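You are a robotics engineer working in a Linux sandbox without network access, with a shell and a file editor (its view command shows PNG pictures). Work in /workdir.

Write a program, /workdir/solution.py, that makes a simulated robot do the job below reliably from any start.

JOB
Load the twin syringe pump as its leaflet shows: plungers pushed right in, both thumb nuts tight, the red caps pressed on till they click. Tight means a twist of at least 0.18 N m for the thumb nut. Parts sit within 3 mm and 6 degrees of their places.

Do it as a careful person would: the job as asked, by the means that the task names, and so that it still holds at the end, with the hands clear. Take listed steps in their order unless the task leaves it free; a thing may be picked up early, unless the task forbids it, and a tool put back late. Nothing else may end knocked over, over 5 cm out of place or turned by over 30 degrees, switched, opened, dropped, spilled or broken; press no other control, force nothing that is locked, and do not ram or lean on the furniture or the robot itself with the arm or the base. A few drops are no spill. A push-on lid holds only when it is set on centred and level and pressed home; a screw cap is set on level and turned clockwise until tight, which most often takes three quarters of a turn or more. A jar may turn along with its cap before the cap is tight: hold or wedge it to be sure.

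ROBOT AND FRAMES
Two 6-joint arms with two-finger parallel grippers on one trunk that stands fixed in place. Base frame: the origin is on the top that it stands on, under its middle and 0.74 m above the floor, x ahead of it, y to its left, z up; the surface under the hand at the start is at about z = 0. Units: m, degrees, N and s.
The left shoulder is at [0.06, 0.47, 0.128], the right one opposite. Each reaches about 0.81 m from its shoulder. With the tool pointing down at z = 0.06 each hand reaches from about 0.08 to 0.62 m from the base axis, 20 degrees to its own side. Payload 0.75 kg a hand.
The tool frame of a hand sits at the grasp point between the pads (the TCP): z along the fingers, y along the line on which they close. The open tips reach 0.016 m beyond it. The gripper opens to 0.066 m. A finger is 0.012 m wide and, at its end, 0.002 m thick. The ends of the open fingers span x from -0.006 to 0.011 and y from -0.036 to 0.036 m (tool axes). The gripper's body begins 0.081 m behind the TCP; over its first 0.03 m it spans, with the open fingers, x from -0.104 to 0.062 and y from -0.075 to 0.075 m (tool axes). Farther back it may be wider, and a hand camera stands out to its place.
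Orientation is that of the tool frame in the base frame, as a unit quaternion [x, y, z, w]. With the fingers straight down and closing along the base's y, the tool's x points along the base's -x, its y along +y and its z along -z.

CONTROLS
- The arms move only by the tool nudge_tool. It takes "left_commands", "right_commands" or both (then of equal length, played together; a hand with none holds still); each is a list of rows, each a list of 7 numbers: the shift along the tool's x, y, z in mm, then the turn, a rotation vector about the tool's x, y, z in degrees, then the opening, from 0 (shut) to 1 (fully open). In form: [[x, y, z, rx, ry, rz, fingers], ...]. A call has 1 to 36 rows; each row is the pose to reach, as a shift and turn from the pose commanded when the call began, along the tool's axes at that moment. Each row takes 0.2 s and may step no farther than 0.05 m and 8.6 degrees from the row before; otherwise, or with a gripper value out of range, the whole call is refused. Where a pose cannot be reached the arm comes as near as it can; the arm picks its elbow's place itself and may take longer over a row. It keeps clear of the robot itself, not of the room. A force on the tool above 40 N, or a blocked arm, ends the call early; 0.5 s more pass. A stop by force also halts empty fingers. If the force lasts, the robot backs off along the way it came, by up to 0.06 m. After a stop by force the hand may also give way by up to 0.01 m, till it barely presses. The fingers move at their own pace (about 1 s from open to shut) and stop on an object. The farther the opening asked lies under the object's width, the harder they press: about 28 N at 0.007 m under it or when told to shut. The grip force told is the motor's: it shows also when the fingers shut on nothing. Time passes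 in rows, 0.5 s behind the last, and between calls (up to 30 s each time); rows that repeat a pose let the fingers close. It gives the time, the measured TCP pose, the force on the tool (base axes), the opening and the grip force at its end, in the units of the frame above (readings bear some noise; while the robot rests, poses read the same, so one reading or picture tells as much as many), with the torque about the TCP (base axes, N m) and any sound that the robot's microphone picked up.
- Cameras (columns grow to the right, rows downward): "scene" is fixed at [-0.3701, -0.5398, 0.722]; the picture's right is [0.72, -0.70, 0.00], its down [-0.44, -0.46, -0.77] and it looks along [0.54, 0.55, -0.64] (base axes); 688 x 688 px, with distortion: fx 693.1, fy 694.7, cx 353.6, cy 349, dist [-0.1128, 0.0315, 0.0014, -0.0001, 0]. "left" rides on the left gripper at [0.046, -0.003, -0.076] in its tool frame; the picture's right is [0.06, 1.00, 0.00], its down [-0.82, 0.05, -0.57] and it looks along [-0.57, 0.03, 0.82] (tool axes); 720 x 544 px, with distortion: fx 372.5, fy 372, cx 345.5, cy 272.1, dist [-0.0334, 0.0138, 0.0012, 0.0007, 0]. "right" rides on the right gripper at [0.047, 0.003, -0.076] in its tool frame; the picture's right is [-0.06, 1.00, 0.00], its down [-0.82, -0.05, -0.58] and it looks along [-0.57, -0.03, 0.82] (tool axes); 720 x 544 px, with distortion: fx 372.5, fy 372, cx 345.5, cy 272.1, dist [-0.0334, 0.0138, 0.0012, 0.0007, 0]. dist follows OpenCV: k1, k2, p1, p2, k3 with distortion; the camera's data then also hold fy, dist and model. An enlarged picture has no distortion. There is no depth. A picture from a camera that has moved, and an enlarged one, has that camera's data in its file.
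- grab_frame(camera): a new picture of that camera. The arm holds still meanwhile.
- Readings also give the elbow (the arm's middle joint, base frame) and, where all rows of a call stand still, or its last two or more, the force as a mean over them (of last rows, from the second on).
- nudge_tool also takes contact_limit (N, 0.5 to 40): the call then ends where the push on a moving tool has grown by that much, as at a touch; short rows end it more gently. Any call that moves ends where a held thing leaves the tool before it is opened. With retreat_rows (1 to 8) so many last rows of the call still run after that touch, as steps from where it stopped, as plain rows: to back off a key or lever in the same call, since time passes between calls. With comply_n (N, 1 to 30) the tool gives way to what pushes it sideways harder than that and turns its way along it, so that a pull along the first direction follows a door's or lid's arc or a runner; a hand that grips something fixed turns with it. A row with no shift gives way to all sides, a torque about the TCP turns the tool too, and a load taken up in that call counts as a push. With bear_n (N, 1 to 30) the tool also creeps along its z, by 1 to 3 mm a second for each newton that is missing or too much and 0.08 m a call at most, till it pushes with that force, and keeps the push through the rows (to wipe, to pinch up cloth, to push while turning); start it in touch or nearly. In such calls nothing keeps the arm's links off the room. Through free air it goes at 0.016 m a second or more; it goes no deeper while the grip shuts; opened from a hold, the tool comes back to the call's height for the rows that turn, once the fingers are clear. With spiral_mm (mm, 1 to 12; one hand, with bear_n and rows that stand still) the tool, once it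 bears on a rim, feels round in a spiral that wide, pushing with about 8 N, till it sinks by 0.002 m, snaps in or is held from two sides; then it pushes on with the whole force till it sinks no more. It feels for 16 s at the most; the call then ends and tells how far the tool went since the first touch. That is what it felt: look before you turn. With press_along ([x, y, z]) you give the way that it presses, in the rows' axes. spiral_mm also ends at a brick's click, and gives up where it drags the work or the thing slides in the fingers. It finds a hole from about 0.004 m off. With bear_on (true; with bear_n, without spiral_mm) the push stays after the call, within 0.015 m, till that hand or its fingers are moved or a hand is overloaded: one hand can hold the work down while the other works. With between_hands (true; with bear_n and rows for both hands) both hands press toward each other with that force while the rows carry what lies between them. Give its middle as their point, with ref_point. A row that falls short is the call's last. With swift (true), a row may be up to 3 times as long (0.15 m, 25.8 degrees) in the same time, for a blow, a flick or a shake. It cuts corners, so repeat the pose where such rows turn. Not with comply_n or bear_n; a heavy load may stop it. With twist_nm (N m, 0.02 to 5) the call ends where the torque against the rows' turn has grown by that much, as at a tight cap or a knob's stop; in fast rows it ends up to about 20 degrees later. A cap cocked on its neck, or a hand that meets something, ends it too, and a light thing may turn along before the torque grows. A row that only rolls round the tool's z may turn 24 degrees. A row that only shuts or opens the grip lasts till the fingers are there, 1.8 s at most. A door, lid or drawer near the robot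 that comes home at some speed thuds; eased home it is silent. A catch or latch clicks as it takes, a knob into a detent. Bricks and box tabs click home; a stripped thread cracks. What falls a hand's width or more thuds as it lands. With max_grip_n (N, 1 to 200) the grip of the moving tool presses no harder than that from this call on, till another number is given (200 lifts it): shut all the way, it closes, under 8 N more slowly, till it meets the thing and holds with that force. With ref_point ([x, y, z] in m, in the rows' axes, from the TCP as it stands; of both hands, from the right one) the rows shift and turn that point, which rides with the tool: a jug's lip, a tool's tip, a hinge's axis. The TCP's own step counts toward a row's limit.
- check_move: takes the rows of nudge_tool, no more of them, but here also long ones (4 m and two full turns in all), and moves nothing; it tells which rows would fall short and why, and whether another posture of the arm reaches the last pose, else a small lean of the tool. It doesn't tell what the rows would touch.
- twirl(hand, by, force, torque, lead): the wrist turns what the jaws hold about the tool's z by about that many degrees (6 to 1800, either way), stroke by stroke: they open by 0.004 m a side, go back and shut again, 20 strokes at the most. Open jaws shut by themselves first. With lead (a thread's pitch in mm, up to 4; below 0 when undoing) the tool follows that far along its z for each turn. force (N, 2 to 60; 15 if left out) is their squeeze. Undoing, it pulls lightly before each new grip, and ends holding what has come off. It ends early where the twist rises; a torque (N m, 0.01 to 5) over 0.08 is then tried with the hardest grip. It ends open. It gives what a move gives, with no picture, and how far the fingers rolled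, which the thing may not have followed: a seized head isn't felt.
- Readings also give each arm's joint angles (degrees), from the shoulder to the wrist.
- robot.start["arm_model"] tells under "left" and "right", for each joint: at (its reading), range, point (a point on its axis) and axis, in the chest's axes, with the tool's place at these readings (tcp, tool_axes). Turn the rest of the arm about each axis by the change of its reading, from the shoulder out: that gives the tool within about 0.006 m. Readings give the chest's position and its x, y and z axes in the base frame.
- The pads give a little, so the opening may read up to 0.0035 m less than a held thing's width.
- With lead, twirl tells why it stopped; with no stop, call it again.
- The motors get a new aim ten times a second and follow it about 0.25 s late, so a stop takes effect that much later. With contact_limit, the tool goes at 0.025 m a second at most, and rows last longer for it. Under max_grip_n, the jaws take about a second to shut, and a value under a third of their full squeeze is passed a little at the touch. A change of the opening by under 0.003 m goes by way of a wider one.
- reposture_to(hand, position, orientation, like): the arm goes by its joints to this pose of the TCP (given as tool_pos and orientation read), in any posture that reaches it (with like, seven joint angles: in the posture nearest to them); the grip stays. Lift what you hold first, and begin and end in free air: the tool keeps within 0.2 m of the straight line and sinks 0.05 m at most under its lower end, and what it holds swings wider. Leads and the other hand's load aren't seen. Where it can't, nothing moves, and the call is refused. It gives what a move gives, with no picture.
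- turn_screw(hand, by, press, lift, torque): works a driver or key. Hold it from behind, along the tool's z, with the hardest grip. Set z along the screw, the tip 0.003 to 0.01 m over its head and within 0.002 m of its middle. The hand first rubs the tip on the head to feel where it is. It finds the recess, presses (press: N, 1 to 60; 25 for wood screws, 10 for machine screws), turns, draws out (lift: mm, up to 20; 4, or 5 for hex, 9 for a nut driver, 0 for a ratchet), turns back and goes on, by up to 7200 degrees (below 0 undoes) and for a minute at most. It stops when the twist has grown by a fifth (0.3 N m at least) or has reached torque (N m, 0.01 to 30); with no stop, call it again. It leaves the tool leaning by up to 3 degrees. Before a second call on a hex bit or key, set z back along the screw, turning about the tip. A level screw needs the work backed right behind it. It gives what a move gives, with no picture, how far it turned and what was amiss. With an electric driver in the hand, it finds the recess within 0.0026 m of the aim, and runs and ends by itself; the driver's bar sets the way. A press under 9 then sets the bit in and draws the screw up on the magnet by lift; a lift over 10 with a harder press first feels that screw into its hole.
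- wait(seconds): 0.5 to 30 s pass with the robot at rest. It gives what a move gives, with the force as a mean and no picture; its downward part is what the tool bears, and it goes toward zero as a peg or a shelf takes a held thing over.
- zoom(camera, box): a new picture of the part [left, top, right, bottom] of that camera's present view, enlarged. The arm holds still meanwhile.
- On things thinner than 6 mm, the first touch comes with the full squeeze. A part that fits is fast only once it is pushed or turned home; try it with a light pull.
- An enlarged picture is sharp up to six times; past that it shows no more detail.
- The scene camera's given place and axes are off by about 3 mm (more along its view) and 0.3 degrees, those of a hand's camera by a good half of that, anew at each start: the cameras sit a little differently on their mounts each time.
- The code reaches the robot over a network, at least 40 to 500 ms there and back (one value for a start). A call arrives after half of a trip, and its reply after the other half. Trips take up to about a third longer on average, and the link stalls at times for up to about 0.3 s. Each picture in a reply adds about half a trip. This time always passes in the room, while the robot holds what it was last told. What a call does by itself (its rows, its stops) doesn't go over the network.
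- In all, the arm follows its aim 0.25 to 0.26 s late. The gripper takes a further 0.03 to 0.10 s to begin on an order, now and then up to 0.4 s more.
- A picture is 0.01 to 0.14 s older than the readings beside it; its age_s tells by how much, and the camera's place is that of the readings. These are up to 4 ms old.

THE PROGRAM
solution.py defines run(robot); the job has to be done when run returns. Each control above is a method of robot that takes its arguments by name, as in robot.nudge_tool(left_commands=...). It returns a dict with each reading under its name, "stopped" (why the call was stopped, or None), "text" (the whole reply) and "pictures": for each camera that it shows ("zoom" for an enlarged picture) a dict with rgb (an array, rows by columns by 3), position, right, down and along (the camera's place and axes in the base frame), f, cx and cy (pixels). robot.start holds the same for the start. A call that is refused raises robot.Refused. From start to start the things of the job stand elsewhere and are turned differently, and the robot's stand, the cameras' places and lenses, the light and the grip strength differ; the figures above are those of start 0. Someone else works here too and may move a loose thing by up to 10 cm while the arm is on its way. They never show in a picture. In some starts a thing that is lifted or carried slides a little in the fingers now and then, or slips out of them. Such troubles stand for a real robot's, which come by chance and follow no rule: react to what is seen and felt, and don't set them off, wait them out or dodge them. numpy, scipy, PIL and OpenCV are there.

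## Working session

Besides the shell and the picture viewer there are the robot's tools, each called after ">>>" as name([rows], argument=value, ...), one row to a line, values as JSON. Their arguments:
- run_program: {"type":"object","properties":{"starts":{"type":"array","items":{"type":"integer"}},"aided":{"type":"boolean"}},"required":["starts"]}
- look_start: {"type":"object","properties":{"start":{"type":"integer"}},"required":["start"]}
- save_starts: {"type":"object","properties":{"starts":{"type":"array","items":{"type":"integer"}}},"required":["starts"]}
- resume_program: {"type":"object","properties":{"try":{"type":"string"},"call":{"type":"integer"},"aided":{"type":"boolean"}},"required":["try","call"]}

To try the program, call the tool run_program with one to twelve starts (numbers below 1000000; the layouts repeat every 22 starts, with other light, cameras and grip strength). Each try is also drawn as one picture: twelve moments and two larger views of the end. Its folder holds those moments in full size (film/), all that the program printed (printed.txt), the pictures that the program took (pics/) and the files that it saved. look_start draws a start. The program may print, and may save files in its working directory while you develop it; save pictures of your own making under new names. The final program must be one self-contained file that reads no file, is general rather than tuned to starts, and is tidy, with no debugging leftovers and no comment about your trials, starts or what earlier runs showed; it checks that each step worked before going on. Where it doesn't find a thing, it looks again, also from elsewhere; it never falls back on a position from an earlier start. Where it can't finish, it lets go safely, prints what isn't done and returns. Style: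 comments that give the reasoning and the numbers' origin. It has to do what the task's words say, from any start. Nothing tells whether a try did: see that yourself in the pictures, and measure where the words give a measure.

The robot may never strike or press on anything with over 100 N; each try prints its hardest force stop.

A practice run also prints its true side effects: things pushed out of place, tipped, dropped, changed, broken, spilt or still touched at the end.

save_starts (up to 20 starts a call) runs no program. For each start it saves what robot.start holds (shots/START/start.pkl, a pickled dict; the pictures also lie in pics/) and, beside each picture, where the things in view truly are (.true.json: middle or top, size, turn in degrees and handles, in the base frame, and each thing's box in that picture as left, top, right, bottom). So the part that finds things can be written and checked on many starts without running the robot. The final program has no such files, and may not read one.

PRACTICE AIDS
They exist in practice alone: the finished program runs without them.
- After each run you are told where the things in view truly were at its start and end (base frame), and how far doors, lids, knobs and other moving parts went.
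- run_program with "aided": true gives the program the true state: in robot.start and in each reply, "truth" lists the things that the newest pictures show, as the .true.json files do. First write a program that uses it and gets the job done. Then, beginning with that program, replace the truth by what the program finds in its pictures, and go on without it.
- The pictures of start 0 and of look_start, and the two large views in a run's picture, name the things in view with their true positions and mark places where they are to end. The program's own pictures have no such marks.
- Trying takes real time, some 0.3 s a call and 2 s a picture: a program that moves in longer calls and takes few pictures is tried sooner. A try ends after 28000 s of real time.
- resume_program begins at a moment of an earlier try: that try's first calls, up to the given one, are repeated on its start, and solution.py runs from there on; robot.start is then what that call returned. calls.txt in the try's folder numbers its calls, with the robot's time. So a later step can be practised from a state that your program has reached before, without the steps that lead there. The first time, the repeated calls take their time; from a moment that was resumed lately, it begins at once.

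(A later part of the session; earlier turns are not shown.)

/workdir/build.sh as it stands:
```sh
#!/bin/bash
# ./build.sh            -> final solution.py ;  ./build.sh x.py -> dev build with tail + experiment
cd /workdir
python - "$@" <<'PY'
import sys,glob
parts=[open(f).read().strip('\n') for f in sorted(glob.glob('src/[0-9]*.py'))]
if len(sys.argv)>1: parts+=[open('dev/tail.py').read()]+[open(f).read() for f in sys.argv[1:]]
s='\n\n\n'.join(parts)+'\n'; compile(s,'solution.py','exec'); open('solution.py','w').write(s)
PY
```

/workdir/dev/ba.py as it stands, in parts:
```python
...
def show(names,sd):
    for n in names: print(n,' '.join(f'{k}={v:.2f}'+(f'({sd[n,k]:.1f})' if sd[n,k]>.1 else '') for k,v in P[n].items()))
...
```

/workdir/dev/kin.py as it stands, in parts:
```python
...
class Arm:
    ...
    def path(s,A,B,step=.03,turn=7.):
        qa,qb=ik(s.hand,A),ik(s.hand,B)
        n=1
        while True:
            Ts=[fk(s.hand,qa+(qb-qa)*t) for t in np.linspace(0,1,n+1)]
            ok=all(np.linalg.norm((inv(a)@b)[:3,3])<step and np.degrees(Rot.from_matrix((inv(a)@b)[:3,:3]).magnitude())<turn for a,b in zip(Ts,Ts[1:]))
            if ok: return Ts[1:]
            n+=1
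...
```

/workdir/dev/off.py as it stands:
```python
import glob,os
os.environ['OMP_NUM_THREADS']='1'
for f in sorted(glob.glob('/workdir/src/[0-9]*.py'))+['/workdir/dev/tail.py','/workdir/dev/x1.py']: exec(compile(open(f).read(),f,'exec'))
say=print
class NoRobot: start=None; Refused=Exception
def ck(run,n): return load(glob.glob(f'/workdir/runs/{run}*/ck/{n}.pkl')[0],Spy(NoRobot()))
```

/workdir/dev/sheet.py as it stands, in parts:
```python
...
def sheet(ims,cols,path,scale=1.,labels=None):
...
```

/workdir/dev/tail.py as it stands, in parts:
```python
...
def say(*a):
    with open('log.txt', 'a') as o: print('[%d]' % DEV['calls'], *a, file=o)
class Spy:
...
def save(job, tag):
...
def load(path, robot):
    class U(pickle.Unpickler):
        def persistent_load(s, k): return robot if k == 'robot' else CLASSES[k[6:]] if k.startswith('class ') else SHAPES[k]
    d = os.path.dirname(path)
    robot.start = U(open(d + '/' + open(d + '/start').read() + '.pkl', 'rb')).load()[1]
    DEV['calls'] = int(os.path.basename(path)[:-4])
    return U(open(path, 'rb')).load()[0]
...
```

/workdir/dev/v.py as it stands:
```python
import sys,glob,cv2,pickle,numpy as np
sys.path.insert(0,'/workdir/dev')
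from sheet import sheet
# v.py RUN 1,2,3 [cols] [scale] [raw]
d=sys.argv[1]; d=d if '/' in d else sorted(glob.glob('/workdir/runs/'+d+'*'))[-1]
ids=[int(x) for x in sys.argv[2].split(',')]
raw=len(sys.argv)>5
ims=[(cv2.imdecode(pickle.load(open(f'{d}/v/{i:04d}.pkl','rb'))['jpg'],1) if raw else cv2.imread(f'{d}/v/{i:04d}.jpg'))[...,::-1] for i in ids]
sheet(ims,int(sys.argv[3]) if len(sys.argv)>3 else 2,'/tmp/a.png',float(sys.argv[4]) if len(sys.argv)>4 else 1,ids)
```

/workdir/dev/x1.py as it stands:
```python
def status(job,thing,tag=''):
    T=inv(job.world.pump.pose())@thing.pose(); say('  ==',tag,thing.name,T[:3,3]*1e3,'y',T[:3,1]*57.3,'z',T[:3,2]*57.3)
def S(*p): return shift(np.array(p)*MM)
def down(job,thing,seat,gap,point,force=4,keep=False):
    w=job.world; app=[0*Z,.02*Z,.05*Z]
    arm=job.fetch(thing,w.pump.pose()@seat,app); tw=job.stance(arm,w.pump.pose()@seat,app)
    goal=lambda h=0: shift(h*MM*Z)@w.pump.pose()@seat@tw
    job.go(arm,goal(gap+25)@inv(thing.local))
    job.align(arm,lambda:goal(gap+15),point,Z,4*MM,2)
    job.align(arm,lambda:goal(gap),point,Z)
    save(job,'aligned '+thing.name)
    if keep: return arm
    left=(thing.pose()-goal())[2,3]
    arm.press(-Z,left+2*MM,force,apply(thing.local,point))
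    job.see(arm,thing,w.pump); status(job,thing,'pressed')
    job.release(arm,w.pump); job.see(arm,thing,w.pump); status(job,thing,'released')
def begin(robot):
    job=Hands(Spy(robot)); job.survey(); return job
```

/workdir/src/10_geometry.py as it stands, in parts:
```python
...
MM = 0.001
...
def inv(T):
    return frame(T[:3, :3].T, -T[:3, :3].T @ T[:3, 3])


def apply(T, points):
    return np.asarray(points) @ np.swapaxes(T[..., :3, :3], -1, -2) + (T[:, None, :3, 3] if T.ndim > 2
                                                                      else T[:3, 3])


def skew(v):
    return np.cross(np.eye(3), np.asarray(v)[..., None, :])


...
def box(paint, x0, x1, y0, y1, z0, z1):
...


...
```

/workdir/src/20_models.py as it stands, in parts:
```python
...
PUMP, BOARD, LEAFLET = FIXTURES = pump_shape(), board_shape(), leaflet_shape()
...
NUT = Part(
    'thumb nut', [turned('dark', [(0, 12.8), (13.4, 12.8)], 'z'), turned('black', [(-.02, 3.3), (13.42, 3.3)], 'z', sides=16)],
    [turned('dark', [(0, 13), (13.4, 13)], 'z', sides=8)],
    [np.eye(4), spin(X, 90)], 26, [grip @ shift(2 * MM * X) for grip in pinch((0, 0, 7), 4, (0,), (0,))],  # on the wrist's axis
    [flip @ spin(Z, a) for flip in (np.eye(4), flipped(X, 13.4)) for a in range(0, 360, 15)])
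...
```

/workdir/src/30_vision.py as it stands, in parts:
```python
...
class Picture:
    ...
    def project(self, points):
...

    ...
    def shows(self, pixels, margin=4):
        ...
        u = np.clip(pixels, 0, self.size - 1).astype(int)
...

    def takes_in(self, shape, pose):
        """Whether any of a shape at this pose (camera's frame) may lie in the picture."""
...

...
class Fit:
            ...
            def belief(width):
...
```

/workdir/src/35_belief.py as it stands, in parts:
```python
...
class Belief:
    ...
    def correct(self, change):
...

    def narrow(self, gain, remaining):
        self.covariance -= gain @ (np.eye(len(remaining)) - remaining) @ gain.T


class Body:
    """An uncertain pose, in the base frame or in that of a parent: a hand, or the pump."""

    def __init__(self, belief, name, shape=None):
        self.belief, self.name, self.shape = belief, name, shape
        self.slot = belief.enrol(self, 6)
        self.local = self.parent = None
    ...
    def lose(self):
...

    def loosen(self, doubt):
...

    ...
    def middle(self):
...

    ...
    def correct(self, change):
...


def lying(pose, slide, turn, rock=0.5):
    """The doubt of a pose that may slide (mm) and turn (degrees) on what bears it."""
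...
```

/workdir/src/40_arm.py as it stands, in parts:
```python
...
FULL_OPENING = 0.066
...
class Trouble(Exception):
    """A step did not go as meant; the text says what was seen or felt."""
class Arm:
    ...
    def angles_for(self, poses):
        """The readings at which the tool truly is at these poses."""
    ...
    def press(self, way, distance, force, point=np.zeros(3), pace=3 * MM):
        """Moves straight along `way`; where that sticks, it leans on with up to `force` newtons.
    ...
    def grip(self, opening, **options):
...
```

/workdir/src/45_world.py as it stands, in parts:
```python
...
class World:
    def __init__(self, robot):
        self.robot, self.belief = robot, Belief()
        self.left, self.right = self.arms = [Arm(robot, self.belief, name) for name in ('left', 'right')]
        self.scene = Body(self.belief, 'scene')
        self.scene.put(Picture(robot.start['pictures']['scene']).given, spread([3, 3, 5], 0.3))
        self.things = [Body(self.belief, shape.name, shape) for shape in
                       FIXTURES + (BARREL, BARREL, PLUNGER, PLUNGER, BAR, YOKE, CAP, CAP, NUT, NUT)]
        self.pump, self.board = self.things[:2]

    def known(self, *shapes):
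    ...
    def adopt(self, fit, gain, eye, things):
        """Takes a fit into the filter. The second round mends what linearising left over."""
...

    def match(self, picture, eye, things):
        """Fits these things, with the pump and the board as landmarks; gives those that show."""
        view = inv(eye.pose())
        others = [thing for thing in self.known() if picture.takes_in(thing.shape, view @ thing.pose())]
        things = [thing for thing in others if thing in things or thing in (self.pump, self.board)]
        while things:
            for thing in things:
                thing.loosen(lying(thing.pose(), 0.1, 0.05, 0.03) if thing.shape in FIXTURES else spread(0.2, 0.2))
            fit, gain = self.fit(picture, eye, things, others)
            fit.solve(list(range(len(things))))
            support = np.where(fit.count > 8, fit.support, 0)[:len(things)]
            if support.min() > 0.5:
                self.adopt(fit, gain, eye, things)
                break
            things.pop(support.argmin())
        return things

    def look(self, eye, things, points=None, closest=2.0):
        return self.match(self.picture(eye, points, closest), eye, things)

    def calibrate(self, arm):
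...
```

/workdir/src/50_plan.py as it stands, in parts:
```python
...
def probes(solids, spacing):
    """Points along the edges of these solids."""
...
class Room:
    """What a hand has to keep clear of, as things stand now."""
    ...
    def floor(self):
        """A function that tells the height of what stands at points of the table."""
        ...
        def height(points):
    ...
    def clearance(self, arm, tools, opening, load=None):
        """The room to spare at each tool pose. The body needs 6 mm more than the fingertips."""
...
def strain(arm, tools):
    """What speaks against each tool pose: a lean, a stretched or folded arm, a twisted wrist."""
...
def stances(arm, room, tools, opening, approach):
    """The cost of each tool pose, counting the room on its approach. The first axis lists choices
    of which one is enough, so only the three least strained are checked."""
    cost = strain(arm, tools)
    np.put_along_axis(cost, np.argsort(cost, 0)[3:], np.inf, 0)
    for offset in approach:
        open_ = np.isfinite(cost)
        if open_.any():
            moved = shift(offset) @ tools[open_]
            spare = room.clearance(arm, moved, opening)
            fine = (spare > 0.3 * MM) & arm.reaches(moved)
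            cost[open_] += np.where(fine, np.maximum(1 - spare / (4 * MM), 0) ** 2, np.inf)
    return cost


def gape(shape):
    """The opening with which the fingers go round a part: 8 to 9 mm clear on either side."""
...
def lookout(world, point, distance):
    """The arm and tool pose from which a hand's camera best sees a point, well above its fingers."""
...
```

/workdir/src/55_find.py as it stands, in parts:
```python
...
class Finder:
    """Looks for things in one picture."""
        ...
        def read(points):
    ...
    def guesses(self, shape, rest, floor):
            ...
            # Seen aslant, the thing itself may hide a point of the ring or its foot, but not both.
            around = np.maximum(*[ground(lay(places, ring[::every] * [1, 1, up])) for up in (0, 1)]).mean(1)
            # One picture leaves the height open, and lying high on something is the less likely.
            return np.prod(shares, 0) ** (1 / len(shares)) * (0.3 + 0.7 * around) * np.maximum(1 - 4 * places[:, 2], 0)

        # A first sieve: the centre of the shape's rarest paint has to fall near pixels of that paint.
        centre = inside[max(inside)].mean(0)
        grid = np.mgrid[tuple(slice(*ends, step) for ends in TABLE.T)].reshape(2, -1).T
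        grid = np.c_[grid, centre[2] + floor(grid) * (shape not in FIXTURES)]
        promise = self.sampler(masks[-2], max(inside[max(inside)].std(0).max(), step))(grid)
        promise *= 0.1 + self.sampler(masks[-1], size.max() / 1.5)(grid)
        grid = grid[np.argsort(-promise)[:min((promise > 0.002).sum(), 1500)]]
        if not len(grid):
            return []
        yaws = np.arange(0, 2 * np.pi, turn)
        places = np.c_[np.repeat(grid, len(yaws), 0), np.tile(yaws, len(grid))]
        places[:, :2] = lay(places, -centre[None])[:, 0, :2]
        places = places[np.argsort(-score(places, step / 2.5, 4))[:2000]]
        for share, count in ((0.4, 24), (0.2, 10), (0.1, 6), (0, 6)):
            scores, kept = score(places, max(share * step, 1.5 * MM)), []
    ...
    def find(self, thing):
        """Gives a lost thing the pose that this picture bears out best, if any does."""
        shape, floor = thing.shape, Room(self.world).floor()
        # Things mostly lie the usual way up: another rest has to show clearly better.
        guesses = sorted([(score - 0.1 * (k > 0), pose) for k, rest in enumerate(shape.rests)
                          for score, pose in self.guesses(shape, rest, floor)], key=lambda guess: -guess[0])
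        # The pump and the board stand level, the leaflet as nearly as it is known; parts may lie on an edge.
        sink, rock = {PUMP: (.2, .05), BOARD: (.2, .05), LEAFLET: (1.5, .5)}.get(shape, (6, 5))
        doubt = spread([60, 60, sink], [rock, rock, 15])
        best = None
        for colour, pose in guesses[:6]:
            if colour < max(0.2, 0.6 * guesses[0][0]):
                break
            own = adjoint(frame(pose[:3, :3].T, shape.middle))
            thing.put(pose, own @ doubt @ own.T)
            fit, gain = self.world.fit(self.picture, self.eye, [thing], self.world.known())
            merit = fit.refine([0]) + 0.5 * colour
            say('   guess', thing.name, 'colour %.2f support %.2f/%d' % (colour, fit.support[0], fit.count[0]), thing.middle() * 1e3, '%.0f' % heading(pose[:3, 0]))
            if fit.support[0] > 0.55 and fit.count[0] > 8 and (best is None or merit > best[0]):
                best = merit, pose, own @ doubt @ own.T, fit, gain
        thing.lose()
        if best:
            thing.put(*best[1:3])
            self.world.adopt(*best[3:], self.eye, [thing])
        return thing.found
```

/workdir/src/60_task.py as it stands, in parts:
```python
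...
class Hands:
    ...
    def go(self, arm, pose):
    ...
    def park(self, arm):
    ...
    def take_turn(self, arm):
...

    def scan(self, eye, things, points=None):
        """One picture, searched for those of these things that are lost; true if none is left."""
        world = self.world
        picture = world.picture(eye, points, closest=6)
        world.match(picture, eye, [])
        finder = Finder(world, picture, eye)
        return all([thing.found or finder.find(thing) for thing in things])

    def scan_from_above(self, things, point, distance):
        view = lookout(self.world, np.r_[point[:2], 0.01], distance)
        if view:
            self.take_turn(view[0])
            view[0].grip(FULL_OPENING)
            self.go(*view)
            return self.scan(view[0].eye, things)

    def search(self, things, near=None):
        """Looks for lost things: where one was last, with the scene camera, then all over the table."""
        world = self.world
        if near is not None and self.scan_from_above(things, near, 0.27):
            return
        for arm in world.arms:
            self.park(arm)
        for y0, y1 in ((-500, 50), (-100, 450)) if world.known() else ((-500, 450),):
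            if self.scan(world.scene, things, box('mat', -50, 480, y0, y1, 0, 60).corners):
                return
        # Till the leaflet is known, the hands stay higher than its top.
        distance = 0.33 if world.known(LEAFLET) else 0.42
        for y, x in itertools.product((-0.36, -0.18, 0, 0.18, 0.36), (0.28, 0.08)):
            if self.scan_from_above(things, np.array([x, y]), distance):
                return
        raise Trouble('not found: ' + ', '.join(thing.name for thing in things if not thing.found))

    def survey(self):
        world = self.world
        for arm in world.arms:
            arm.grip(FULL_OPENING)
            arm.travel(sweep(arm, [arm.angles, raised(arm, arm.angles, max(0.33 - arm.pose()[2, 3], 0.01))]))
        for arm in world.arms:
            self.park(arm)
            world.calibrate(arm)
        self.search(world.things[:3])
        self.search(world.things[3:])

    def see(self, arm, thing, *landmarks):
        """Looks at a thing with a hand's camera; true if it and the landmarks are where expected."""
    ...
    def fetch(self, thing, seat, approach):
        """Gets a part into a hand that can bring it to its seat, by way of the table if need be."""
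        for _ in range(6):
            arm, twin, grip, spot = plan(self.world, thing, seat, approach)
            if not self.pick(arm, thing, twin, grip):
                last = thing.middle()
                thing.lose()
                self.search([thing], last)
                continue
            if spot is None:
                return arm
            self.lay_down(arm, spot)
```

```bash
cd /workdir && ls runs/016_start0 runs/016_start0/ck start0/pics pics && head -30 runs/016_start0/calls.txt && tail -50 runs/016_start0/log.txt | cut -c1-220 && cat start0/pics/000_scene.true.json 2>/dev/null | head -50
```

```text
pics:

runs/016_start0:
calls.txt
ck
film
film.png
log.txt
pics
printed.txt
replies.txt
solution.py
v

runs/016_start0/ck:
149.pkl
163.pkl
81.pkl
start

start0/pics:
000_left.json
000_left.png
000_right.json
000_right.png
000_scene.json
000_scene.png
1 1.1 s nudge_tool
2 3.2 s nudge_tool
3 4.2 s nudge_tool
4 6.0 s nudge_tool
5 8.1 s nudge_tool
6 8.2 s zoom
7 10.6 s nudge_tool
8 10.7 s zoom
9 10.9 s zoom
10 13.7 s zoom
11 23.1 s nudge_tool
12 27.9 s nudge_tool
13 31.1 s nudge_tool
14 32.0 s nudge_tool
15 32.1 s zoom
16 34.9 s nudge_tool
17 35.0 s zoom
18 36.7 s nudge_tool
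19 37.5 s nudge_tool
20 38.3 s nudge_tool
21 39.9 s nudge_tool
22 40.0 s zoom
23 41.7 s nudge_tool
24 43.9 s nudge_tool
25 44.0 s zoom
26 48.7 s nudge_tool
27 49.8 s nudge_tool
28 49.9 s zoom
29 51.6 s nudge_tool
30 53.2 s nudge_tool
[81] CHECKPOINT bar
[81] plan clamp bar take [inf 0.1] give [0.3 inf] direct inf 0 0
[81]   relay 4.239187581735315 1 16 [ 109.5 -118.6   23.8] 90.83235052097284 94 2
[86] look right board 0.73/121 clamp 0.87/100 cam [ -2.3 -11.4 -12.1   3.1  -0.4   1.9] 0.8s
[88] look right board 0.56/113 clamp 0.96/155 cam [-0.1 -1.7  0.2 -0.2  0.3  0.3] 0.7s
[96] look right board 0.55/67 clamp 0.97/155 cam [-0.  -0.6  0.2 -0.2  0.2  0.1] 0.3s
[101] look right board 0.60/144 clamp 0.96/128 cam [ 0.5  0.9 -1.5 -0.2  0.3  0.2] 0.6s
[101] held [ 0.5  0.  -0.6 -0.   0.3 -0.1] 0.015 27.9
[103] look right pump 0.55/72 board 0.84/338 clamp 0.96/97 cam [ 2.5  0.7  3.6 -0.4 -0.   0.1] 1.6s
[106]    press gone 4.9 push 0.0 [-0.4 -1.8  0. ] F [-0.2  1.7  5. ]
[107]    press gone 5.5 push 0.0 [-0.2 -1.3  0. ] F [-1.6 -3.2 13.2]
[108]    press gone 5.6 push 0.7 [-0.2 -1.1  0. ] F [-0.4 -5.7 13.2]
[109]    press gone 5.6 push 1.3 [-0.1 -0.9  0. ] F [-0.5 -6.9 15.1]
[110]    press gone 5.8 push 2.0 [ 0.2 -1.   0. ] F [-1.6 -7.5 15.9]
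[114] look right pump 0.67/19 board 0.84/329 clamp 0.97/133 cam [-0.8 -0.9 -0.6 -0.1  0.   0.1] 0.2s
[114] plan clamp bar take [0.5 0. ] give [0.3 inf] direct 1.1278666065028768 0 6
[121] look left board 0.78/418 clamp 0.94/111 cam [-0.9 -0.7  1.2  0.2  0.2  0. ] 0.2s
[125] look left board 0.76/379 clamp 0.97/127 cam [ 0.5  1.  -0.2 -0.  -0.2 -0.1] 0.2s
[133] look left board 0.74/353 clamp 0.97/143 cam [-0.4  0.2 -0.2  0.1  0.   0. ] 0.2s
[142] look left board 0.77/337 clamp 0.93/120 cam [-0.4 -0.1  0.1 -0.2  0.2  0. ] 0.2s
[142] held [ 1.   0.2 -1.2  0.7 -0.5  0.2] 0.015 27.7
[145] look left pump 0.84/349 board 0.92/79 clamp 0.89/90 cam [-0.5 -0.7 -0.7  0.1 -0.2 -0. ] 0.3s
[145] align [1.1 1.4 0.3] [-0.1  0.4  0.3]
[149] look left pump 0.82/356 board 0.85/21 clamp 0.92/89 cam [-0.3  0.2 -0.1 -0.   0.   0. ] 0.3s
[149] align [-0.   0.1  0.5] [ 0.2  0.2 -0.2]
[149] CHECKPOINT aligned clamp bar
[150]    press gone 4.2 push 0.0 [ 0.5 -1.1  0. ] F [ 0.3 -0.7  1.9]
[151]    press gone 8.5 push 0.0 [ 0.3 -0.3  0. ] F [-0.5 -0.2  3.1]
[152]    press gone 13.5 push 0.0 [1.  0.1 0. ] F [ 0.5 -1.5  2.6]
[153]    press gone 17.7 push 0.0 [0.3 0.6 0. ] F [ 0.8 -1.4  3.9]
[154]    press gone 20.6 push 0.0 [0.2 0.1 0. ] F [-0.4  0.2  4.7]
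[155]    press gone 20.7 push 0.0 [ 0.9 -0.4  0. ] F [-0.5 -0.1  9.5]
[156]    press gone 20.8 push 1.3 [ 0.8 -0.4  0. ] F [-1.1 -1.3 14.8]
[157]    press gone 20.8 push 2.7 [ 0.8 -0.4  0. ] F [-1.4  0.6 15.3]
[158]    press gone 20.8 push 4.0 [ 0.8 -0.5  0. ] F [-0.7  2.3 19.4]
[160] look left pump 0.78/283 board 0.19/1 clamp 0.93/88 | pump 0.78/283 clamp 0.93/89 cam [ 0.1 -0.2 -0.   0.  -0.   0.1] 0.5s
[160]   == pressed clamp bar [ 0.3 12.4 85.2] y [ 0.7 57.3  0.3] z [ 0.2 -0.3 57.3]
[163] look left pump 0.80/360 board 0.90/75 clamp 0.98/88 cam [-0.   0.1 -0.   0.  -0.1 -0.1] 0.3s
[163]   == released clamp bar [-0.6 12.6 86.2] y [ 0.6 57.3  0.2] z [ 0.3 -0.2 57.3]
[163] CHECKPOINT nut
[163] plan thumb nut take [inf inf] give [0.4 inf] direct inf 0 0
```

View /workdir/start0/pics/000_scene.png

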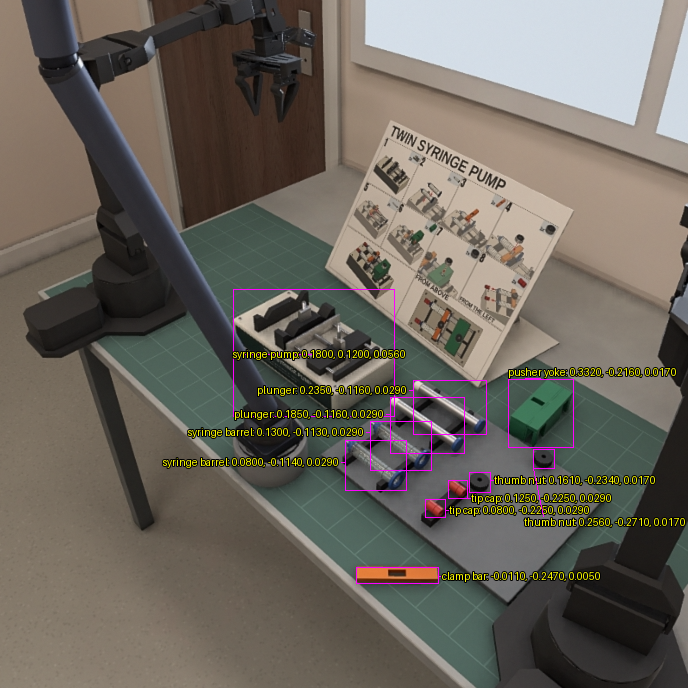

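```bash
cd /workdir && ls runs/002_start0 runs/002_start0/pics | head -60; ls runs/003_start0 | head -40; grep -n "^81 \|^82 \|^163 \|^164 " runs/016_start0/calls.txt; tail -3 runs/016_start0/calls.txt
```

```text
runs/002_start0:
calls.txt
film
film.png
pics
printed.txt
solution.py

runs/002_start0/pics:
000_left.json
000_left.png
000_right.json
000_right.png
000_scene.json
000_scene.png
001_zoom.json
001_zoom.png
002_zoom.json
002_zoom.png
003_zoom.json
003_zoom.png
004_zoom.json
004_zoom.png
005_zoom.json
005_zoom.png
006_zoom.json
006_zoom.png
007_zoom.json
007_zoom.png
008_zoom.json
008_zoom.png
009_zoom.json
009_zoom.png
calls.txt
film
film.png
pics
printed.txt
solution.py
81:81 123.9 s zoom
82:82 135.0 s nudge_tool
163:163 260.8 s zoom
161 258.7 s nudge_tool
162 260.7 s nudge_tool
163 260.8 s zoom
```

```bash
cd /workdir && python - <<'E'
import sys; sys.path.insert(0,'dev')
from sheet import sheet
import cv2,glob
ims=[cv2.imread(f)[...,::-1] for f in sorted(glob.glob('runs/002_start0/pics/00*_zoom.png'))]
print([i.shape for i in ims])
sheet(ims,5,'/tmp/a.png',0.4,list(range(1,10)))
E
cat dev/sheet.py
```

```text
[(688, 688, 3), (688, 688, 3), (688, 688, 3), (688, 688, 3), (688, 688, 3), (688, 688, 3), (688, 688, 3), (688, 688, 3), (688, 688, 3)]
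import sys,pickle,cv2,numpy as np
def sheet(ims,cols,path,scale=1.,labels=None):
    ims=[cv2.resize(i,None,fx=scale,fy=scale,interpolation=cv2.INTER_AREA) if scale!=1 else i.copy() for i in ims]
    h=max(i.shape[0] for i in ims); w=max(i.shape[1] for i in ims)
    rows=(len(ims)+cols-1)//cols
    W=np.zeros((h*rows,w*cols,3),np.uint8)
    for k,i in enumerate(ims):
        i=np.ascontiguousarray(i)
        if labels: cv2.putText(i,str(labels[k]),(5,20),0,.6,(255,255,0),2)
        W[k//cols*h:k//cols*h+i.shape[0],k%cols*w:k%cols*w+i.shape[1]]=i
    cv2.imwrite(path,W[...,::-1])
if __name__=='__main__':
    L=pickle.load(open(sys.argv[1]+'/log.pkl','rb'))
    idx=eval(sys.argv[2]); sheet([L[i][1]['rgb'] for i in idx],int(sys.argv[3]),'/tmp/a.png',float(sys.argv[4]) if len(sys.argv)>4 else 1,list(idx))
```

View /tmp/a.png

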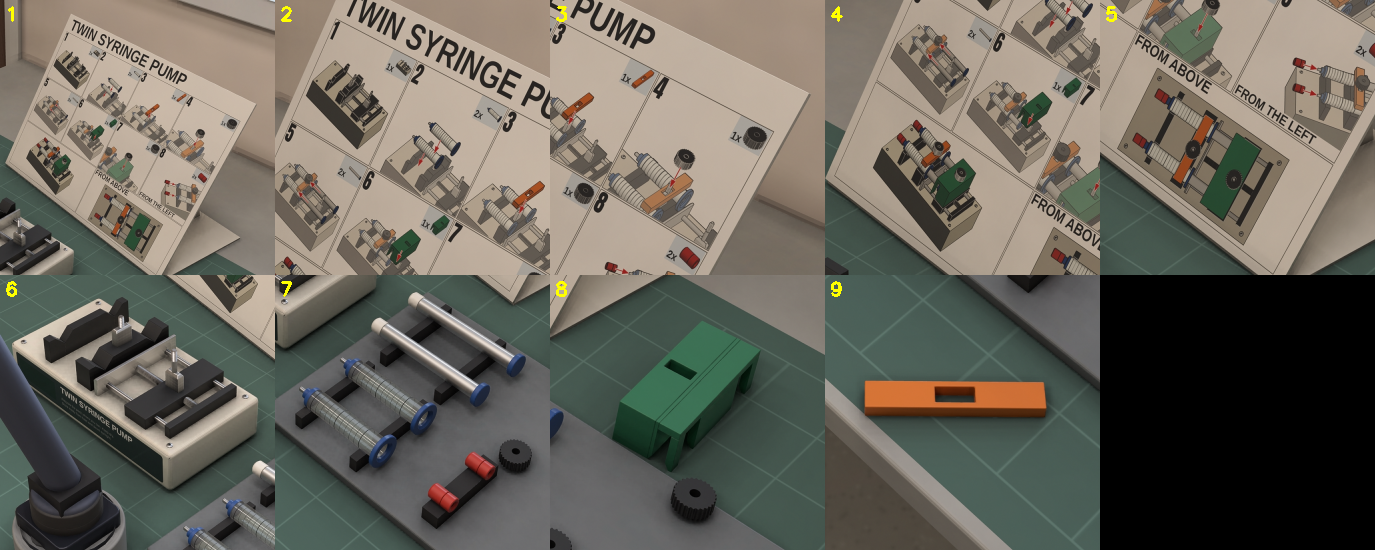

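```bash
cd /workdir && cat > dev/x3.py <<'E'
def run(robot):
    job=load('/workdir/runs/016_start0/ck/163.pkl',Spy(robot)); w=job.world
    nuts=w.known(NUT); last=nuts[0].middle()
    for n in nuts: say(n.middle()*1e3); n.lose()
    job.search(nuts,last)
    for n in nuts: say(n.middle()*1e3)
    save(job,'nut'); arm=down(job,w.known(NUT)[0],S(0,12,93),16,np.zeros(3),keep=True)
    save(job,'end')
E
./build.sh dev/x1.py dev/x3.py
```

```text
(no output)
```

>>> resume_program(try="016_start0", call=163)

```text
start 0: the program crashed; ended at 280 s after 7 calls; force stops 0; side effects: none; picture: runs/017_start0/film.png
truly, at the start (base frame, m): syringe pump middle [0.18, 0.12, 0.056], turned -90.0 degrees; syringe barrel middle [0.08, -0.114, 0.029], turned -95.0 degrees; plunger middle [0.185, -0.116, 0.029], turned -94.0 degrees; syringe barrel middle [0.13, -0.113, 0.029], turned -93.0 degrees; plunger middle [0.235, -0.116, 0.029], turned -78.0 degrees; clamp bar middle [-0.011, -0.247, 0.005], turned -135.0 degrees; pusher yoke middle [0.332, -0.216, 0.017], turned 94.0 degrees; tip cap middle [0.08, -0.225, 0.029], turned 0.0 degrees; thumb nut middle [0.161, -0.234, 0.017], turned -99.0 degrees; tip cap middle [0.125, -0.225, 0.029], turned 0.0 degrees; thumb nut middle [0.256, -0.271, 0.017], turned 79.0 degrees; green collection tube middle [0.399, -0.552, 0.043], turned -90.0 degrees; red collection tube middle [0.355, -0.552, 0.043], turned -90.0 degrees; vacuum gauge middle [0.449, -0.552, 0.03], turned -90.0 degrees; blue collection tube middle [0.311, -0.552, 0.043], turned -90.0 degrees; extraction cartridge middle [0.399, -0.6, 0.043], turned -90.0 degrees
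truly, at the end (base frame, m): syringe pump middle [0.18, 0.12, 0.056], turned -90.0 degrees; syringe barrel middle [0.146, 0.164, 0.082], turned -89.0 degrees; plunger middle [0.185, -0.116, 0.029], turned -91.0 degrees; syringe barrel middle [0.214, 0.165, 0.082], turned -93.0 degrees; plunger middle [0.235, -0.116, 0.029], turned -90.0 degrees; clamp bar middle [0.179, 0.133, 0.096], turned -91.0 degrees; pusher yoke middle [0.332, -0.216, 0.017], turned 94.0 degrees; tip cap middle [0.08, -0.225, 0.029], turned 0.0 degrees; thumb nut middle [0.161, -0.234, 0.017], turned -99.0 degrees; tip cap middle [0.125, -0.225, 0.029], turned 0.0 degrees; thumb nut middle [0.256, -0.271, 0.017], turned 79.0 degrees; blue collection tube middle [0.311, -0.552, 0.043], turned -90.0 degrees; red collection tube middle [0.355, -0.552, 0.043], turned -90.0 degrees; yellow collection tube middle [0.267, -0.552, 0.043], turned -90.0 degrees; extraction cartridge middle [0.313, -0.599, 0.043], turned -90.0 degrees; extraction cartridge middle [0.355, -0.598, 0.043], turned -90.0 degrees
Traceback (most recent call last):
  File "solution.py", line 1656, in run
    save(job,'nut'); arm=down(job,w.known(NUT)[0],S(0,12,93),16,np.zeros(3),keep=True)
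                         ~~~~^^^^^^^^^^^^^^^^^^^^^^^^^^^^^^^^^^^^^^^^^^^^^^^^^^^^^^^^^
  File "solution.py", line 1634, in down
    arm=job.fetch(thing,w.pump.pose()@seat,app); tw=job.stance(arm,w.pump.pose()@seat,app)
  File "solution.py", line 1532, in fetch
    arm, twin, grip, spot = plan(self.world, thing, seat, approach)
                            ~~~~^^^^^^^^^^^^^^^^^^^^^^^^^^^^^^^^^^^
  File "solution.py", line 1173, in plan
    raise Trouble(f'no hand can take the {thing.name} as it lies')
<run_path>.Trouble: no hand can take the thumb nut as it lies
```

```bash
cd /workdir && cat runs/017_start0/log.txt | cut -c1-220; tail -3 runs/017_start0/calls.txt; ls runs/017_start0/v runs/017_start0/ck; python dev/v.py 017 $(ls runs/017_start0/v | grep jpg | tail -1 | sed 's/^0*//;s/.jpg//') 1
```

```text
[163] [ 153.4 -243.9   30.3]
[163] [ 261.2 -275.4   16.6]
[168] look right pump 0.90/141 board 0.88/295 cam [-4.3  1.4 -0.9  0.2 -0.4  0.1] 0.3s
[168]    guess thumb nut colour 0.96 support 0.81/30 [ 257.9 -274.2   16.5] -107
[168]    guess thumb nut colour 0.95 support 0.80/32 [ 258.3 -274.6   16.5] 99
[168]    guess thumb nut colour 0.95 support 0.81/33 [ 258.2 -274.5   16.5] 0
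[168]    guess thumb nut colour 0.89 support 0.29/12 [-43.9 383.1  13. ] -170
[168]    guess thumb nut colour 0.89 support 0.17/11 [ 49.6 343.4  13. ] -173
[168]    guess thumb nut colour 0.89 support 0.21/11 [ 63.2 343.7  13. ] 179
[168]    guess thumb nut colour 0.89 support 0.17/11 [ 48.2 343.4  13. ] -173
[168]    guess thumb nut colour 0.89 support 0.30/10 [-83.2 378.   13. ] 178
[168]    guess thumb nut colour 0.89 support 0.24/11 [ 63.1 343.9  13. ] 177
[168]    guess thumb nut colour 0.89 support 0.34/11 [-43.5 382.6  13. ] -169
[168]    guess thumb nut colour 0.89 support 0.29/11 [-56.  381.1  13. ] -168
[168]    guess thumb nut colour 0.89 support 0.24/12 [ 50.2 341.1  13. ] 1
[170] look scene pump 0.86/176 board 0.70/288 cam [ 0.5 -0.4  0.  -0.  -0.   0. ] 0.2s
[170]    guess thumb nut colour 0.86 support 0.88/16 [ 162.2 -238.9   16.7] 48
[170]    guess thumb nut colour 0.84 support 0.81/18 [ 159.7 -241.3   16.7] -115
[170]    guess thumb nut colour 0.82 support 0.00/0 [ 41.1 351.9  13. ] -1
[170]    guess thumb nut colour 0.82 support 0.15/12 [ 68.  351.6  13. ] 2
[170]    guess thumb nut colour 0.81 support 0.17/20 [ -87.9 -254.4    6.7] 128
[170]    guess thumb nut colour 0.81 support 0.16/20 [ -87.  -225.6    6.7] 133
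[170] [ 261.5 -272.4   13. ]
[170] [ 163.4 -238.4   16.8]
[170] CHECKPOINT nut
[170] plan thumb nut take [inf inf] give [0.4 inf] direct inf 0 0
168 272.7 s zoom
169 279.9 s nudge_tool
170 280.0 s zoom
runs/017_start0/ck:
170.pkl
start

runs/017_start0/v:
0168.jpg
0168.pkl
0170.jpg
0170.pkl
```

View /tmp/a.png

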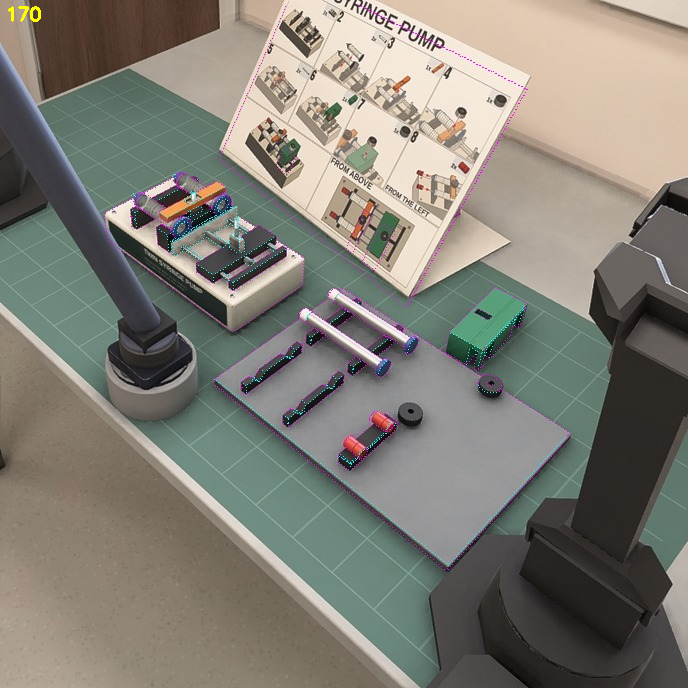

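```bash
cd /workdir && python - <<'E'
import re
def sub(f,a,b):
    s=open(f).read(); assert s.count(a)==1,(f,a,s.count(a)); open(f,'w').write(s.replace(a,b))
sub('src/35_belief.py','''        self.covariance -= gain @ (np.eye(len(remaining)) - remaining) @ gain.T
''','''        self.covariance -= gain @ (np.eye(len(remaining)) - remaining) @ gain.T

    def observe(self, slope, surprise, noise):
        """Takes in one number that is `surprise` more than the state predicts."""
        shared = self.covariance @ slope
        gain = shared / (slope @ shared + noise ** 2)
        self.correct(gain * surprise)
        self.covariance -= np.outer(gain, shared)
''')
sub('src/45_world.py','''    def match(self, picture, eye, things):
        """Fits these things, with the pump and the board as landmarks; gives those that show."""
        view = inv(eye.pose())
        others = [thing for thing in self.known() if picture.takes_in(thing.shape, view @ thing.pose())]
        things = [thing for thing in others if thing in things or thing in (self.pump, self.board)]
''','''    def match(self, picture, eye, things):
        """Fits these things together; gives those that show where they were expected."""
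        view = inv(eye.pose())
        others = [thing for thing in self.known() if picture.takes_in(thing.shape, view @ thing.pose())]
        things = [thing for thing in others if thing in things]
''')
sub('src/45_world.py','''        return self.match(self.picture(eye, points, closest), eye, things)
''','''        return self.match(self.picture(eye, points, closest), eye, [*things, *self.landmarks])
''')
sub('src/45_world.py','self.pump, self.board = self.things[:2]','self.pump, self.board = self.landmarks = self.things[:2]')
sub('src/55_find.py','''        grid = np.c_[grid, centre[2] + floor(grid) * (shape not in FIXTURES)]
''','''        grid = np.c_[grid, centre[2] + floor(grid) * (shape not in FIXTURES)]
        eye = self.eye.pose()[:3, 3]
        grid = grid[np.linalg.norm(grid - eye, axis=1) < 2 * eye[2]]  # farther off, the view is too flat
''')
sub('src/55_find.py','''            self.world.adopt(*best[3:], self.eye, [thing])
        return thing.found''','''            self.world.adopt(*best[3:], self.eye, [thing])
            if shape not in FIXTURES:
                self.ground(thing)
        return thing.found

    def ground(self, thing):
        """One picture tells the distance badly, but a part rests on what is under it."""
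        pose, slope = thing.pose(), thing.slope()
        gap = Room(self.world, thing).distance(apply(pose, probes(thing.shape.bulk, 0.003))).min()
        self.world.belief.observe(pose[2, :3] @ (slope[:3] - skew(thing.shape.middle) @ slope[3:]), -gap, 1.5 * MM)''')
s=open('src/60_task.py').read()
a=s.index('    def scan(self'); b=s.index('    def survey(self')
s=s[:a]+'''    def scan(self, eye, things, points=None):
        """One picture, searched for those of these things that are lost; true if none is left."""
        world = self.world
        picture = world.picture(eye, points, closest=6)
        world.match(picture, eye, world.landmarks)
        finder = Finder(world, picture, eye)
        return all([thing.found or finder.find(thing) for thing in things])

    def hover(self, point, distance):
        """Brings a free hand's camera over a point; gives that camera, if any can get there."""
        view = lookout(self.world, point, distance)
        if view:
            self.take_turn(view[0])
            view[0].grip(FULL_OPENING)
            self.go(*view)
            return view[0].eye

    def search(self, things, near=None):
        """Looks for lost things: where one was last, with the scene camera, then all over the table."""
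        world = self.world

        def from_above(x, y, distance):
            eye = self.hover([x, y, 0.01], distance)
            return eye and self.scan(eye, things)
        if near is not None and from_above(*near[:2], 0.27):
            return
        for arm in world.arms:
            self.park(arm)
        for y0, y1 in ((-500, 50), (-100, 450)) if world.known() else ((-500, 450),):
            if self.scan(world.scene, things, box('mat', -50, 480, y0, y1, 0, 60).corners):
                return
        # Till the leaflet is known, the hands stay higher than its top.
        distance = 0.33 if world.known(LEAFLET) else 0.42
        for y, x in itertools.product((-0.36, -0.18, 0, 0.18, 0.36), (0.28, 0.08)):
            if from_above(x, y, distance):
                return
        raise Trouble('not found: ' + ', '.join(thing.name for thing in things if not thing.found))

    def locate(self, parts, near=None):
        """Finds parts and confirms each in a further, closer picture: two views also fix its height."""
        world, doubtful = self.world, list(parts)
        for _ in range(len(parts) + 6):
            lost = [part for part in doubtful if not part.found]
            if lost:
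                self.search(lost, near)
            part = doubtful[0]
            near = part.middle()
            eye = self.hover(near, 0.2)
            if eye is None:
                raise Trouble(f'the {part.name} lies out of reach')
            picture = world.picture(eye)
            world.match(picture, eye, world.landmarks)
            for other in list(doubtful):
                seen = apply(inv(eye.pose()), other.middle())
                if np.linalg.norm(seen) < 0.3 and picture.shows(picture.project(seen), 40):
                    other.loosen(lying(other.pose(), 1.5, 2, 1))
                    if world.match(picture, eye, [other]):
                        doubtful.remove(other)
            if not doubtful:
                return
            if part in doubtful:
                part.lose()
                Finder(world, picture, eye).find(part)
        raise Trouble(f'the {doubtful[0].name} does not show clearly')

'''+s[b:]
s=s.replace("self.search(world.things[3:])","self.locate(world.things[3:])").replace("self.search([thing], last)","self.locate([thing], last)")
open('src/60_task.py','w').write(s)
E
cat > dev/x3.py <<'E'
def run(robot):
    job=load('/workdir/runs/016_start0/ck/163.pkl',Spy(robot)); w=job.world; w.landmarks=w.things[:2]
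    parts=[t for t in w.things[3:] if t.parent is None]
    for n in parts: say(n.name,n.middle()*1e3); n.lose()
    job.locate(parts)
    for n in parts: say(n.name,n.middle()*1e3,n.pose()[:3,1]*57.3,n.pose()[:3,2]*57.3)
    save(job,'nut'); arm=down(job,w.known(NUT)[0],S(0,12,93),16,np.zeros(3),keep=True)
    save(job,'end')
E
./build.sh dev/x1.py dev/x3.py
```

```text
(no output)
```

>>> resume_program(try="016_start0", call=163)

```text
start 0: the program crashed; ended at 292 s after 12 calls; force stops 0; side effects: none; picture: runs/018_start0/film.png
truly, at the start (base frame, m): syringe pump middle [0.18, 0.12, 0.056], turned -90.0 degrees; syringe barrel middle [0.08, -0.114, 0.029], turned -95.0 degrees; plunger middle [0.185, -0.116, 0.029], turned -94.0 degrees; syringe barrel middle [0.13, -0.113, 0.029], turned -93.0 degrees; plunger middle [0.235, -0.116, 0.029], turned -78.0 degrees; clamp bar middle [-0.011, -0.247, 0.005], turned -135.0 degrees; pusher yoke middle [0.332, -0.216, 0.017], turned 94.0 degrees; tip cap middle [0.08, -0.225, 0.029], turned 0.0 degrees; thumb nut middle [0.161, -0.234, 0.017], turned -99.0 degrees; tip cap middle [0.125, -0.225, 0.029], turned 0.0 degrees; thumb nut middle [0.256, -0.271, 0.017], turned 79.0 degrees; green collection tube middle [0.399, -0.552, 0.043], turned -90.0 degrees; red collection tube middle [0.355, -0.552, 0.043], turned -90.0 degrees; vacuum gauge middle [0.449, -0.552, 0.03], turned -90.0 degrees; blue collection tube middle [0.311, -0.552, 0.043], turned -90.0 degrees; extraction cartridge middle [0.399, -0.6, 0.043], turned -90.0 degrees
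truly, at the end (base frame, m): syringe pump middle [0.18, 0.12, 0.056], turned -90.0 degrees; syringe barrel middle [0.146, 0.164, 0.082], turned -89.0 degrees; plunger middle [0.185, -0.116, 0.029], turned -91.0 degrees; syringe barrel middle [0.214, 0.165, 0.082], turned -93.0 degrees; plunger middle [0.235, -0.116, 0.029], turned -90.0 degrees; clamp bar middle [0.179, 0.133, 0.096], turned -91.0 degrees; pusher yoke middle [0.332, -0.216, 0.017], turned 94.0 degrees; tip cap middle [0.08, -0.225, 0.029], turned 0.0 degrees; thumb nut middle [0.161, -0.234, 0.017], turned -99.0 degrees; tip cap middle [0.125, -0.225, 0.029], turned 0.0 degrees; thumb nut middle [0.256, -0.271, 0.017], turned 79.0 degrees; parts board middle [0.16, -0.205, 0.013], turned -90.0 degrees
Traceback (most recent call last):
  File "solution.py", line 1705, in run
    save(job,'nut'); arm=down(job,w.known(NUT)[0],S(0,12,93),16,np.zeros(3),keep=True)
                         ~~~~^^^^^^^^^^^^^^^^^^^^^^^^^^^^^^^^^^^^^^^^^^^^^^^^^^^^^^^^^
  File "solution.py", line 1683, in down
    arm=job.fetch(thing,w.pump.pose()@seat,app); tw=job.stance(arm,w.pump.pose()@seat,app)
  File "solution.py", line 1581, in fetch
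    arm, twin, grip, spot = plan(self.world, thing, seat, approach)
                            ~~~~^^^^^^^^^^^^^^^^^^^^^^^^^^^^^^^^^^^
  File "solution.py", line 1180, in plan
    raise Trouble(f'no hand can take the {thing.name} as it lies')
<run_path>.Trouble: no hand can take the thumb nut as it lies
```

```bash
cd /workdir && grep -v guess runs/018_start0/log.txt | cut -c1-170
```

```text
[163] plunger [ 235.1 -123.    32.5]
[163] plunger [ 184.4 -122.5   32.7]
[163] yoke [ 337.6 -218.    16.5]
[163] cap [ 126.9 -227.5   28.9]
[163] cap [  82.  -231.2   28.9]
[163] thumb nut [ 153.4 -243.9   30.3]
[163] thumb nut [ 261.2 -275.4   16.6]
[166] look scene pump 0.85/175 board 0.66/322 cam [ 0.5 -0.5  0.  -0.  -0.   0.1] 0.6s
[169] look right pump 0.90/156 board 0.86/410 cam [ 0.2  2.   2.1  0.  -0.2  0.1] 0.4s
[169] look right plung 0.90/92 cam [ 0.  0. -0.  0. -0. -0.] 0.1s
[169] look right plung 0.70/64 cam [ 0.  0. -0.  0. -0. -0.] 0.4s
[172] look right pump 0.87/7 board 0.82/222 | board 0.83/217 cam [ 1.5  1.2  0.5 -0.5 -0.3 -0.2] 0.2s
[172] look right yoke 0.89/205 cam [-0.   0.5 -0.5  0.1 -0.1 -0. ] 0.1s
[175] look right pump 0.86/167 board 0.90/323 cam [-2.4 -1.2 -1.1  0.2  0.2  0.2] 0.2s
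[175] look right cap 0.94/26 cam [-0.1  0.   0.  -0.   0.  -0. ] 0.2s
[175] look right cap 0.94/28 cam [ 0. -0.  0. -0. -0. -0.] 0.2s
[175] look right thumb 0.85/24 cam [-0. -0. -0. -0.  0. -0.] 0.3s
[175] look right thumb 0.84/39 cam [-0. -0. -0. -0.  0.  0.] 0.3s
[175] plunger [ 236.8 -119.9   28.7] [-0.3 57.3 -0.4] [-1.2  0.4 57.3]
[175] plunger [ 186.7 -120.6   29. ] [-0.5 57.3 -0. ] [ 0.2  0.  57.3]
[175] yoke [ 334.  -218.7   18.5] [  4.1 -57.   -4.2] [-1.1 -4.3 57.1]
[175] cap [ 127.3 -229.2   27.7] [ -0.6 -57.3   0.4] [ 0.4  0.4 57.3]
[175] cap [  82.  -229.4   27.5] [  0.  -57.3  -0.6] [ 0.1 -0.6 57.3]
[175] thumb nut [ 163.5 -238.1   16.5] [-46.1  34.1  -0.3] [ 0.7  1.5 57.3]
[175] thumb nut [ 258.9 -274.6   17. ] [ 54.6 -17.3  -0.9] [ 1.2  0.7 57.3]
[175] CHECKPOINT nut
[175] plan thumb nut take [inf inf] give [0.4 inf] direct inf 0 0
```

```bash
cd /workdir && cat > /tmp/t.py <<'E'
exec(open('/workdir/dev/off.py').read())
job=ck('018',175); w=job.world
for thing in w.known(NUT):
    room=Room(w,thing); holds=NUT.twins[:,None]@NUT.grips
    tools=(thing.pose()@holds)[:24,0]
    arm=w.right
    print(strain(arm,tools)); print(room.clearance(arm,tools,gape(NUT))*1e3); print(arm.angles_for(tools)[:3])
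E
python /tmp/t.py
```

```text
[0.  0.  0.  0.1 0.2 0.3 0.4 0.5 0.7 0.9 1.1 1.4 inf inf 1.6 1.3 1.1 0.9 0.7 0.5 0.4 0.2 0.1 0.1]
[-2.1 -1.3 -1.5  0.1  1.6  2.7  2.7  2.6  2.6  2.7  2.8  0.3 -0.4 -1.  -1.4 -2.8 -0.3  2.6  2.7  2.7  2.7  2.8  2.6 -0.5]
[[ 68.9  -3.3 136.2  -0.2  46.3  13.6]
 [ 68.9  -3.3 136.2  -0.2  46.3  -1.4]
 [ 68.9  -3.3 136.2  -0.2  46.3 -16.4]]
[1.4 1.1 0.9 0.7 0.5 0.4 0.2 0.1 0.1 0.  0.  0.  0.1 0.1 0.2 0.3 0.5 0.6 0.8 1.1 1.3 1.6 inf inf]
[3.7 3.9 4.  2.9 2.9 2.9 3.  3.1 3.2 3.4 3.3 3.2 3.9 4.  4.  4.1 2.9 2.9 2.8 2.9 3.1 3.2 3.2 3.4]
[[ 46.9  -0.1 132.1   0.1  46.8 152.4]
 [ 46.9  -0.1 132.1   0.1  46.8 137.4]
 [ 46.9  -0.1 132.1   0.1  46.8 122.4]]
```

```bash
cd /workdir && python - <<'E'
def sub(f,a,b):
    s=open(f).read(); assert s.count(a)==1,(f,a,s.count(a)); open(f,'w').write(s.replace(a,b))
sub('src/50_plan.py','''    of which one is enough, so only the three least strained are checked."""
    cost = strain(arm, tools)
    np.put_along_axis(cost, np.argsort(cost, 0)[3:], np.inf, 0)''','''    of which one is enough, so of very many poses only the three least strained are checked."""
    cost = strain(arm, tools)
    if np.isfinite(cost).sum() > 100:
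        np.put_along_axis(cost, np.argsort(cost, 0)[3:], np.inf, 0)''')
E
cat > /tmp/sub.py <<'E'
def sub(f,a,b):
    f='/workdir/'+f
    s=open(f).read(); assert s.count(a)==1,(f,a,s.count(a)); open(f,'w').write(s.replace(a,b))
E
cp /tmp/sub.py dev/sub.py
cat > dev/x3.py <<'E'
def run(robot):
    job=load('/workdir/runs/018_start0/ck/175.pkl',Spy(robot)); w=job.world
    save(job,'nut'); arm=down(job,w.known(NUT)[0],S(0,12,93),16,np.zeros(3),keep=True)
    nut=arm.load
    arm.press(-Z,.018,2,apply(nut.local,np.zeros(3)))
    job.see(arm,nut,w.pump); status(job,nut,'pressed')
    save(job,'end')
E
./build.sh dev/x1.py dev/x3.py
```

```text
(no output)
```

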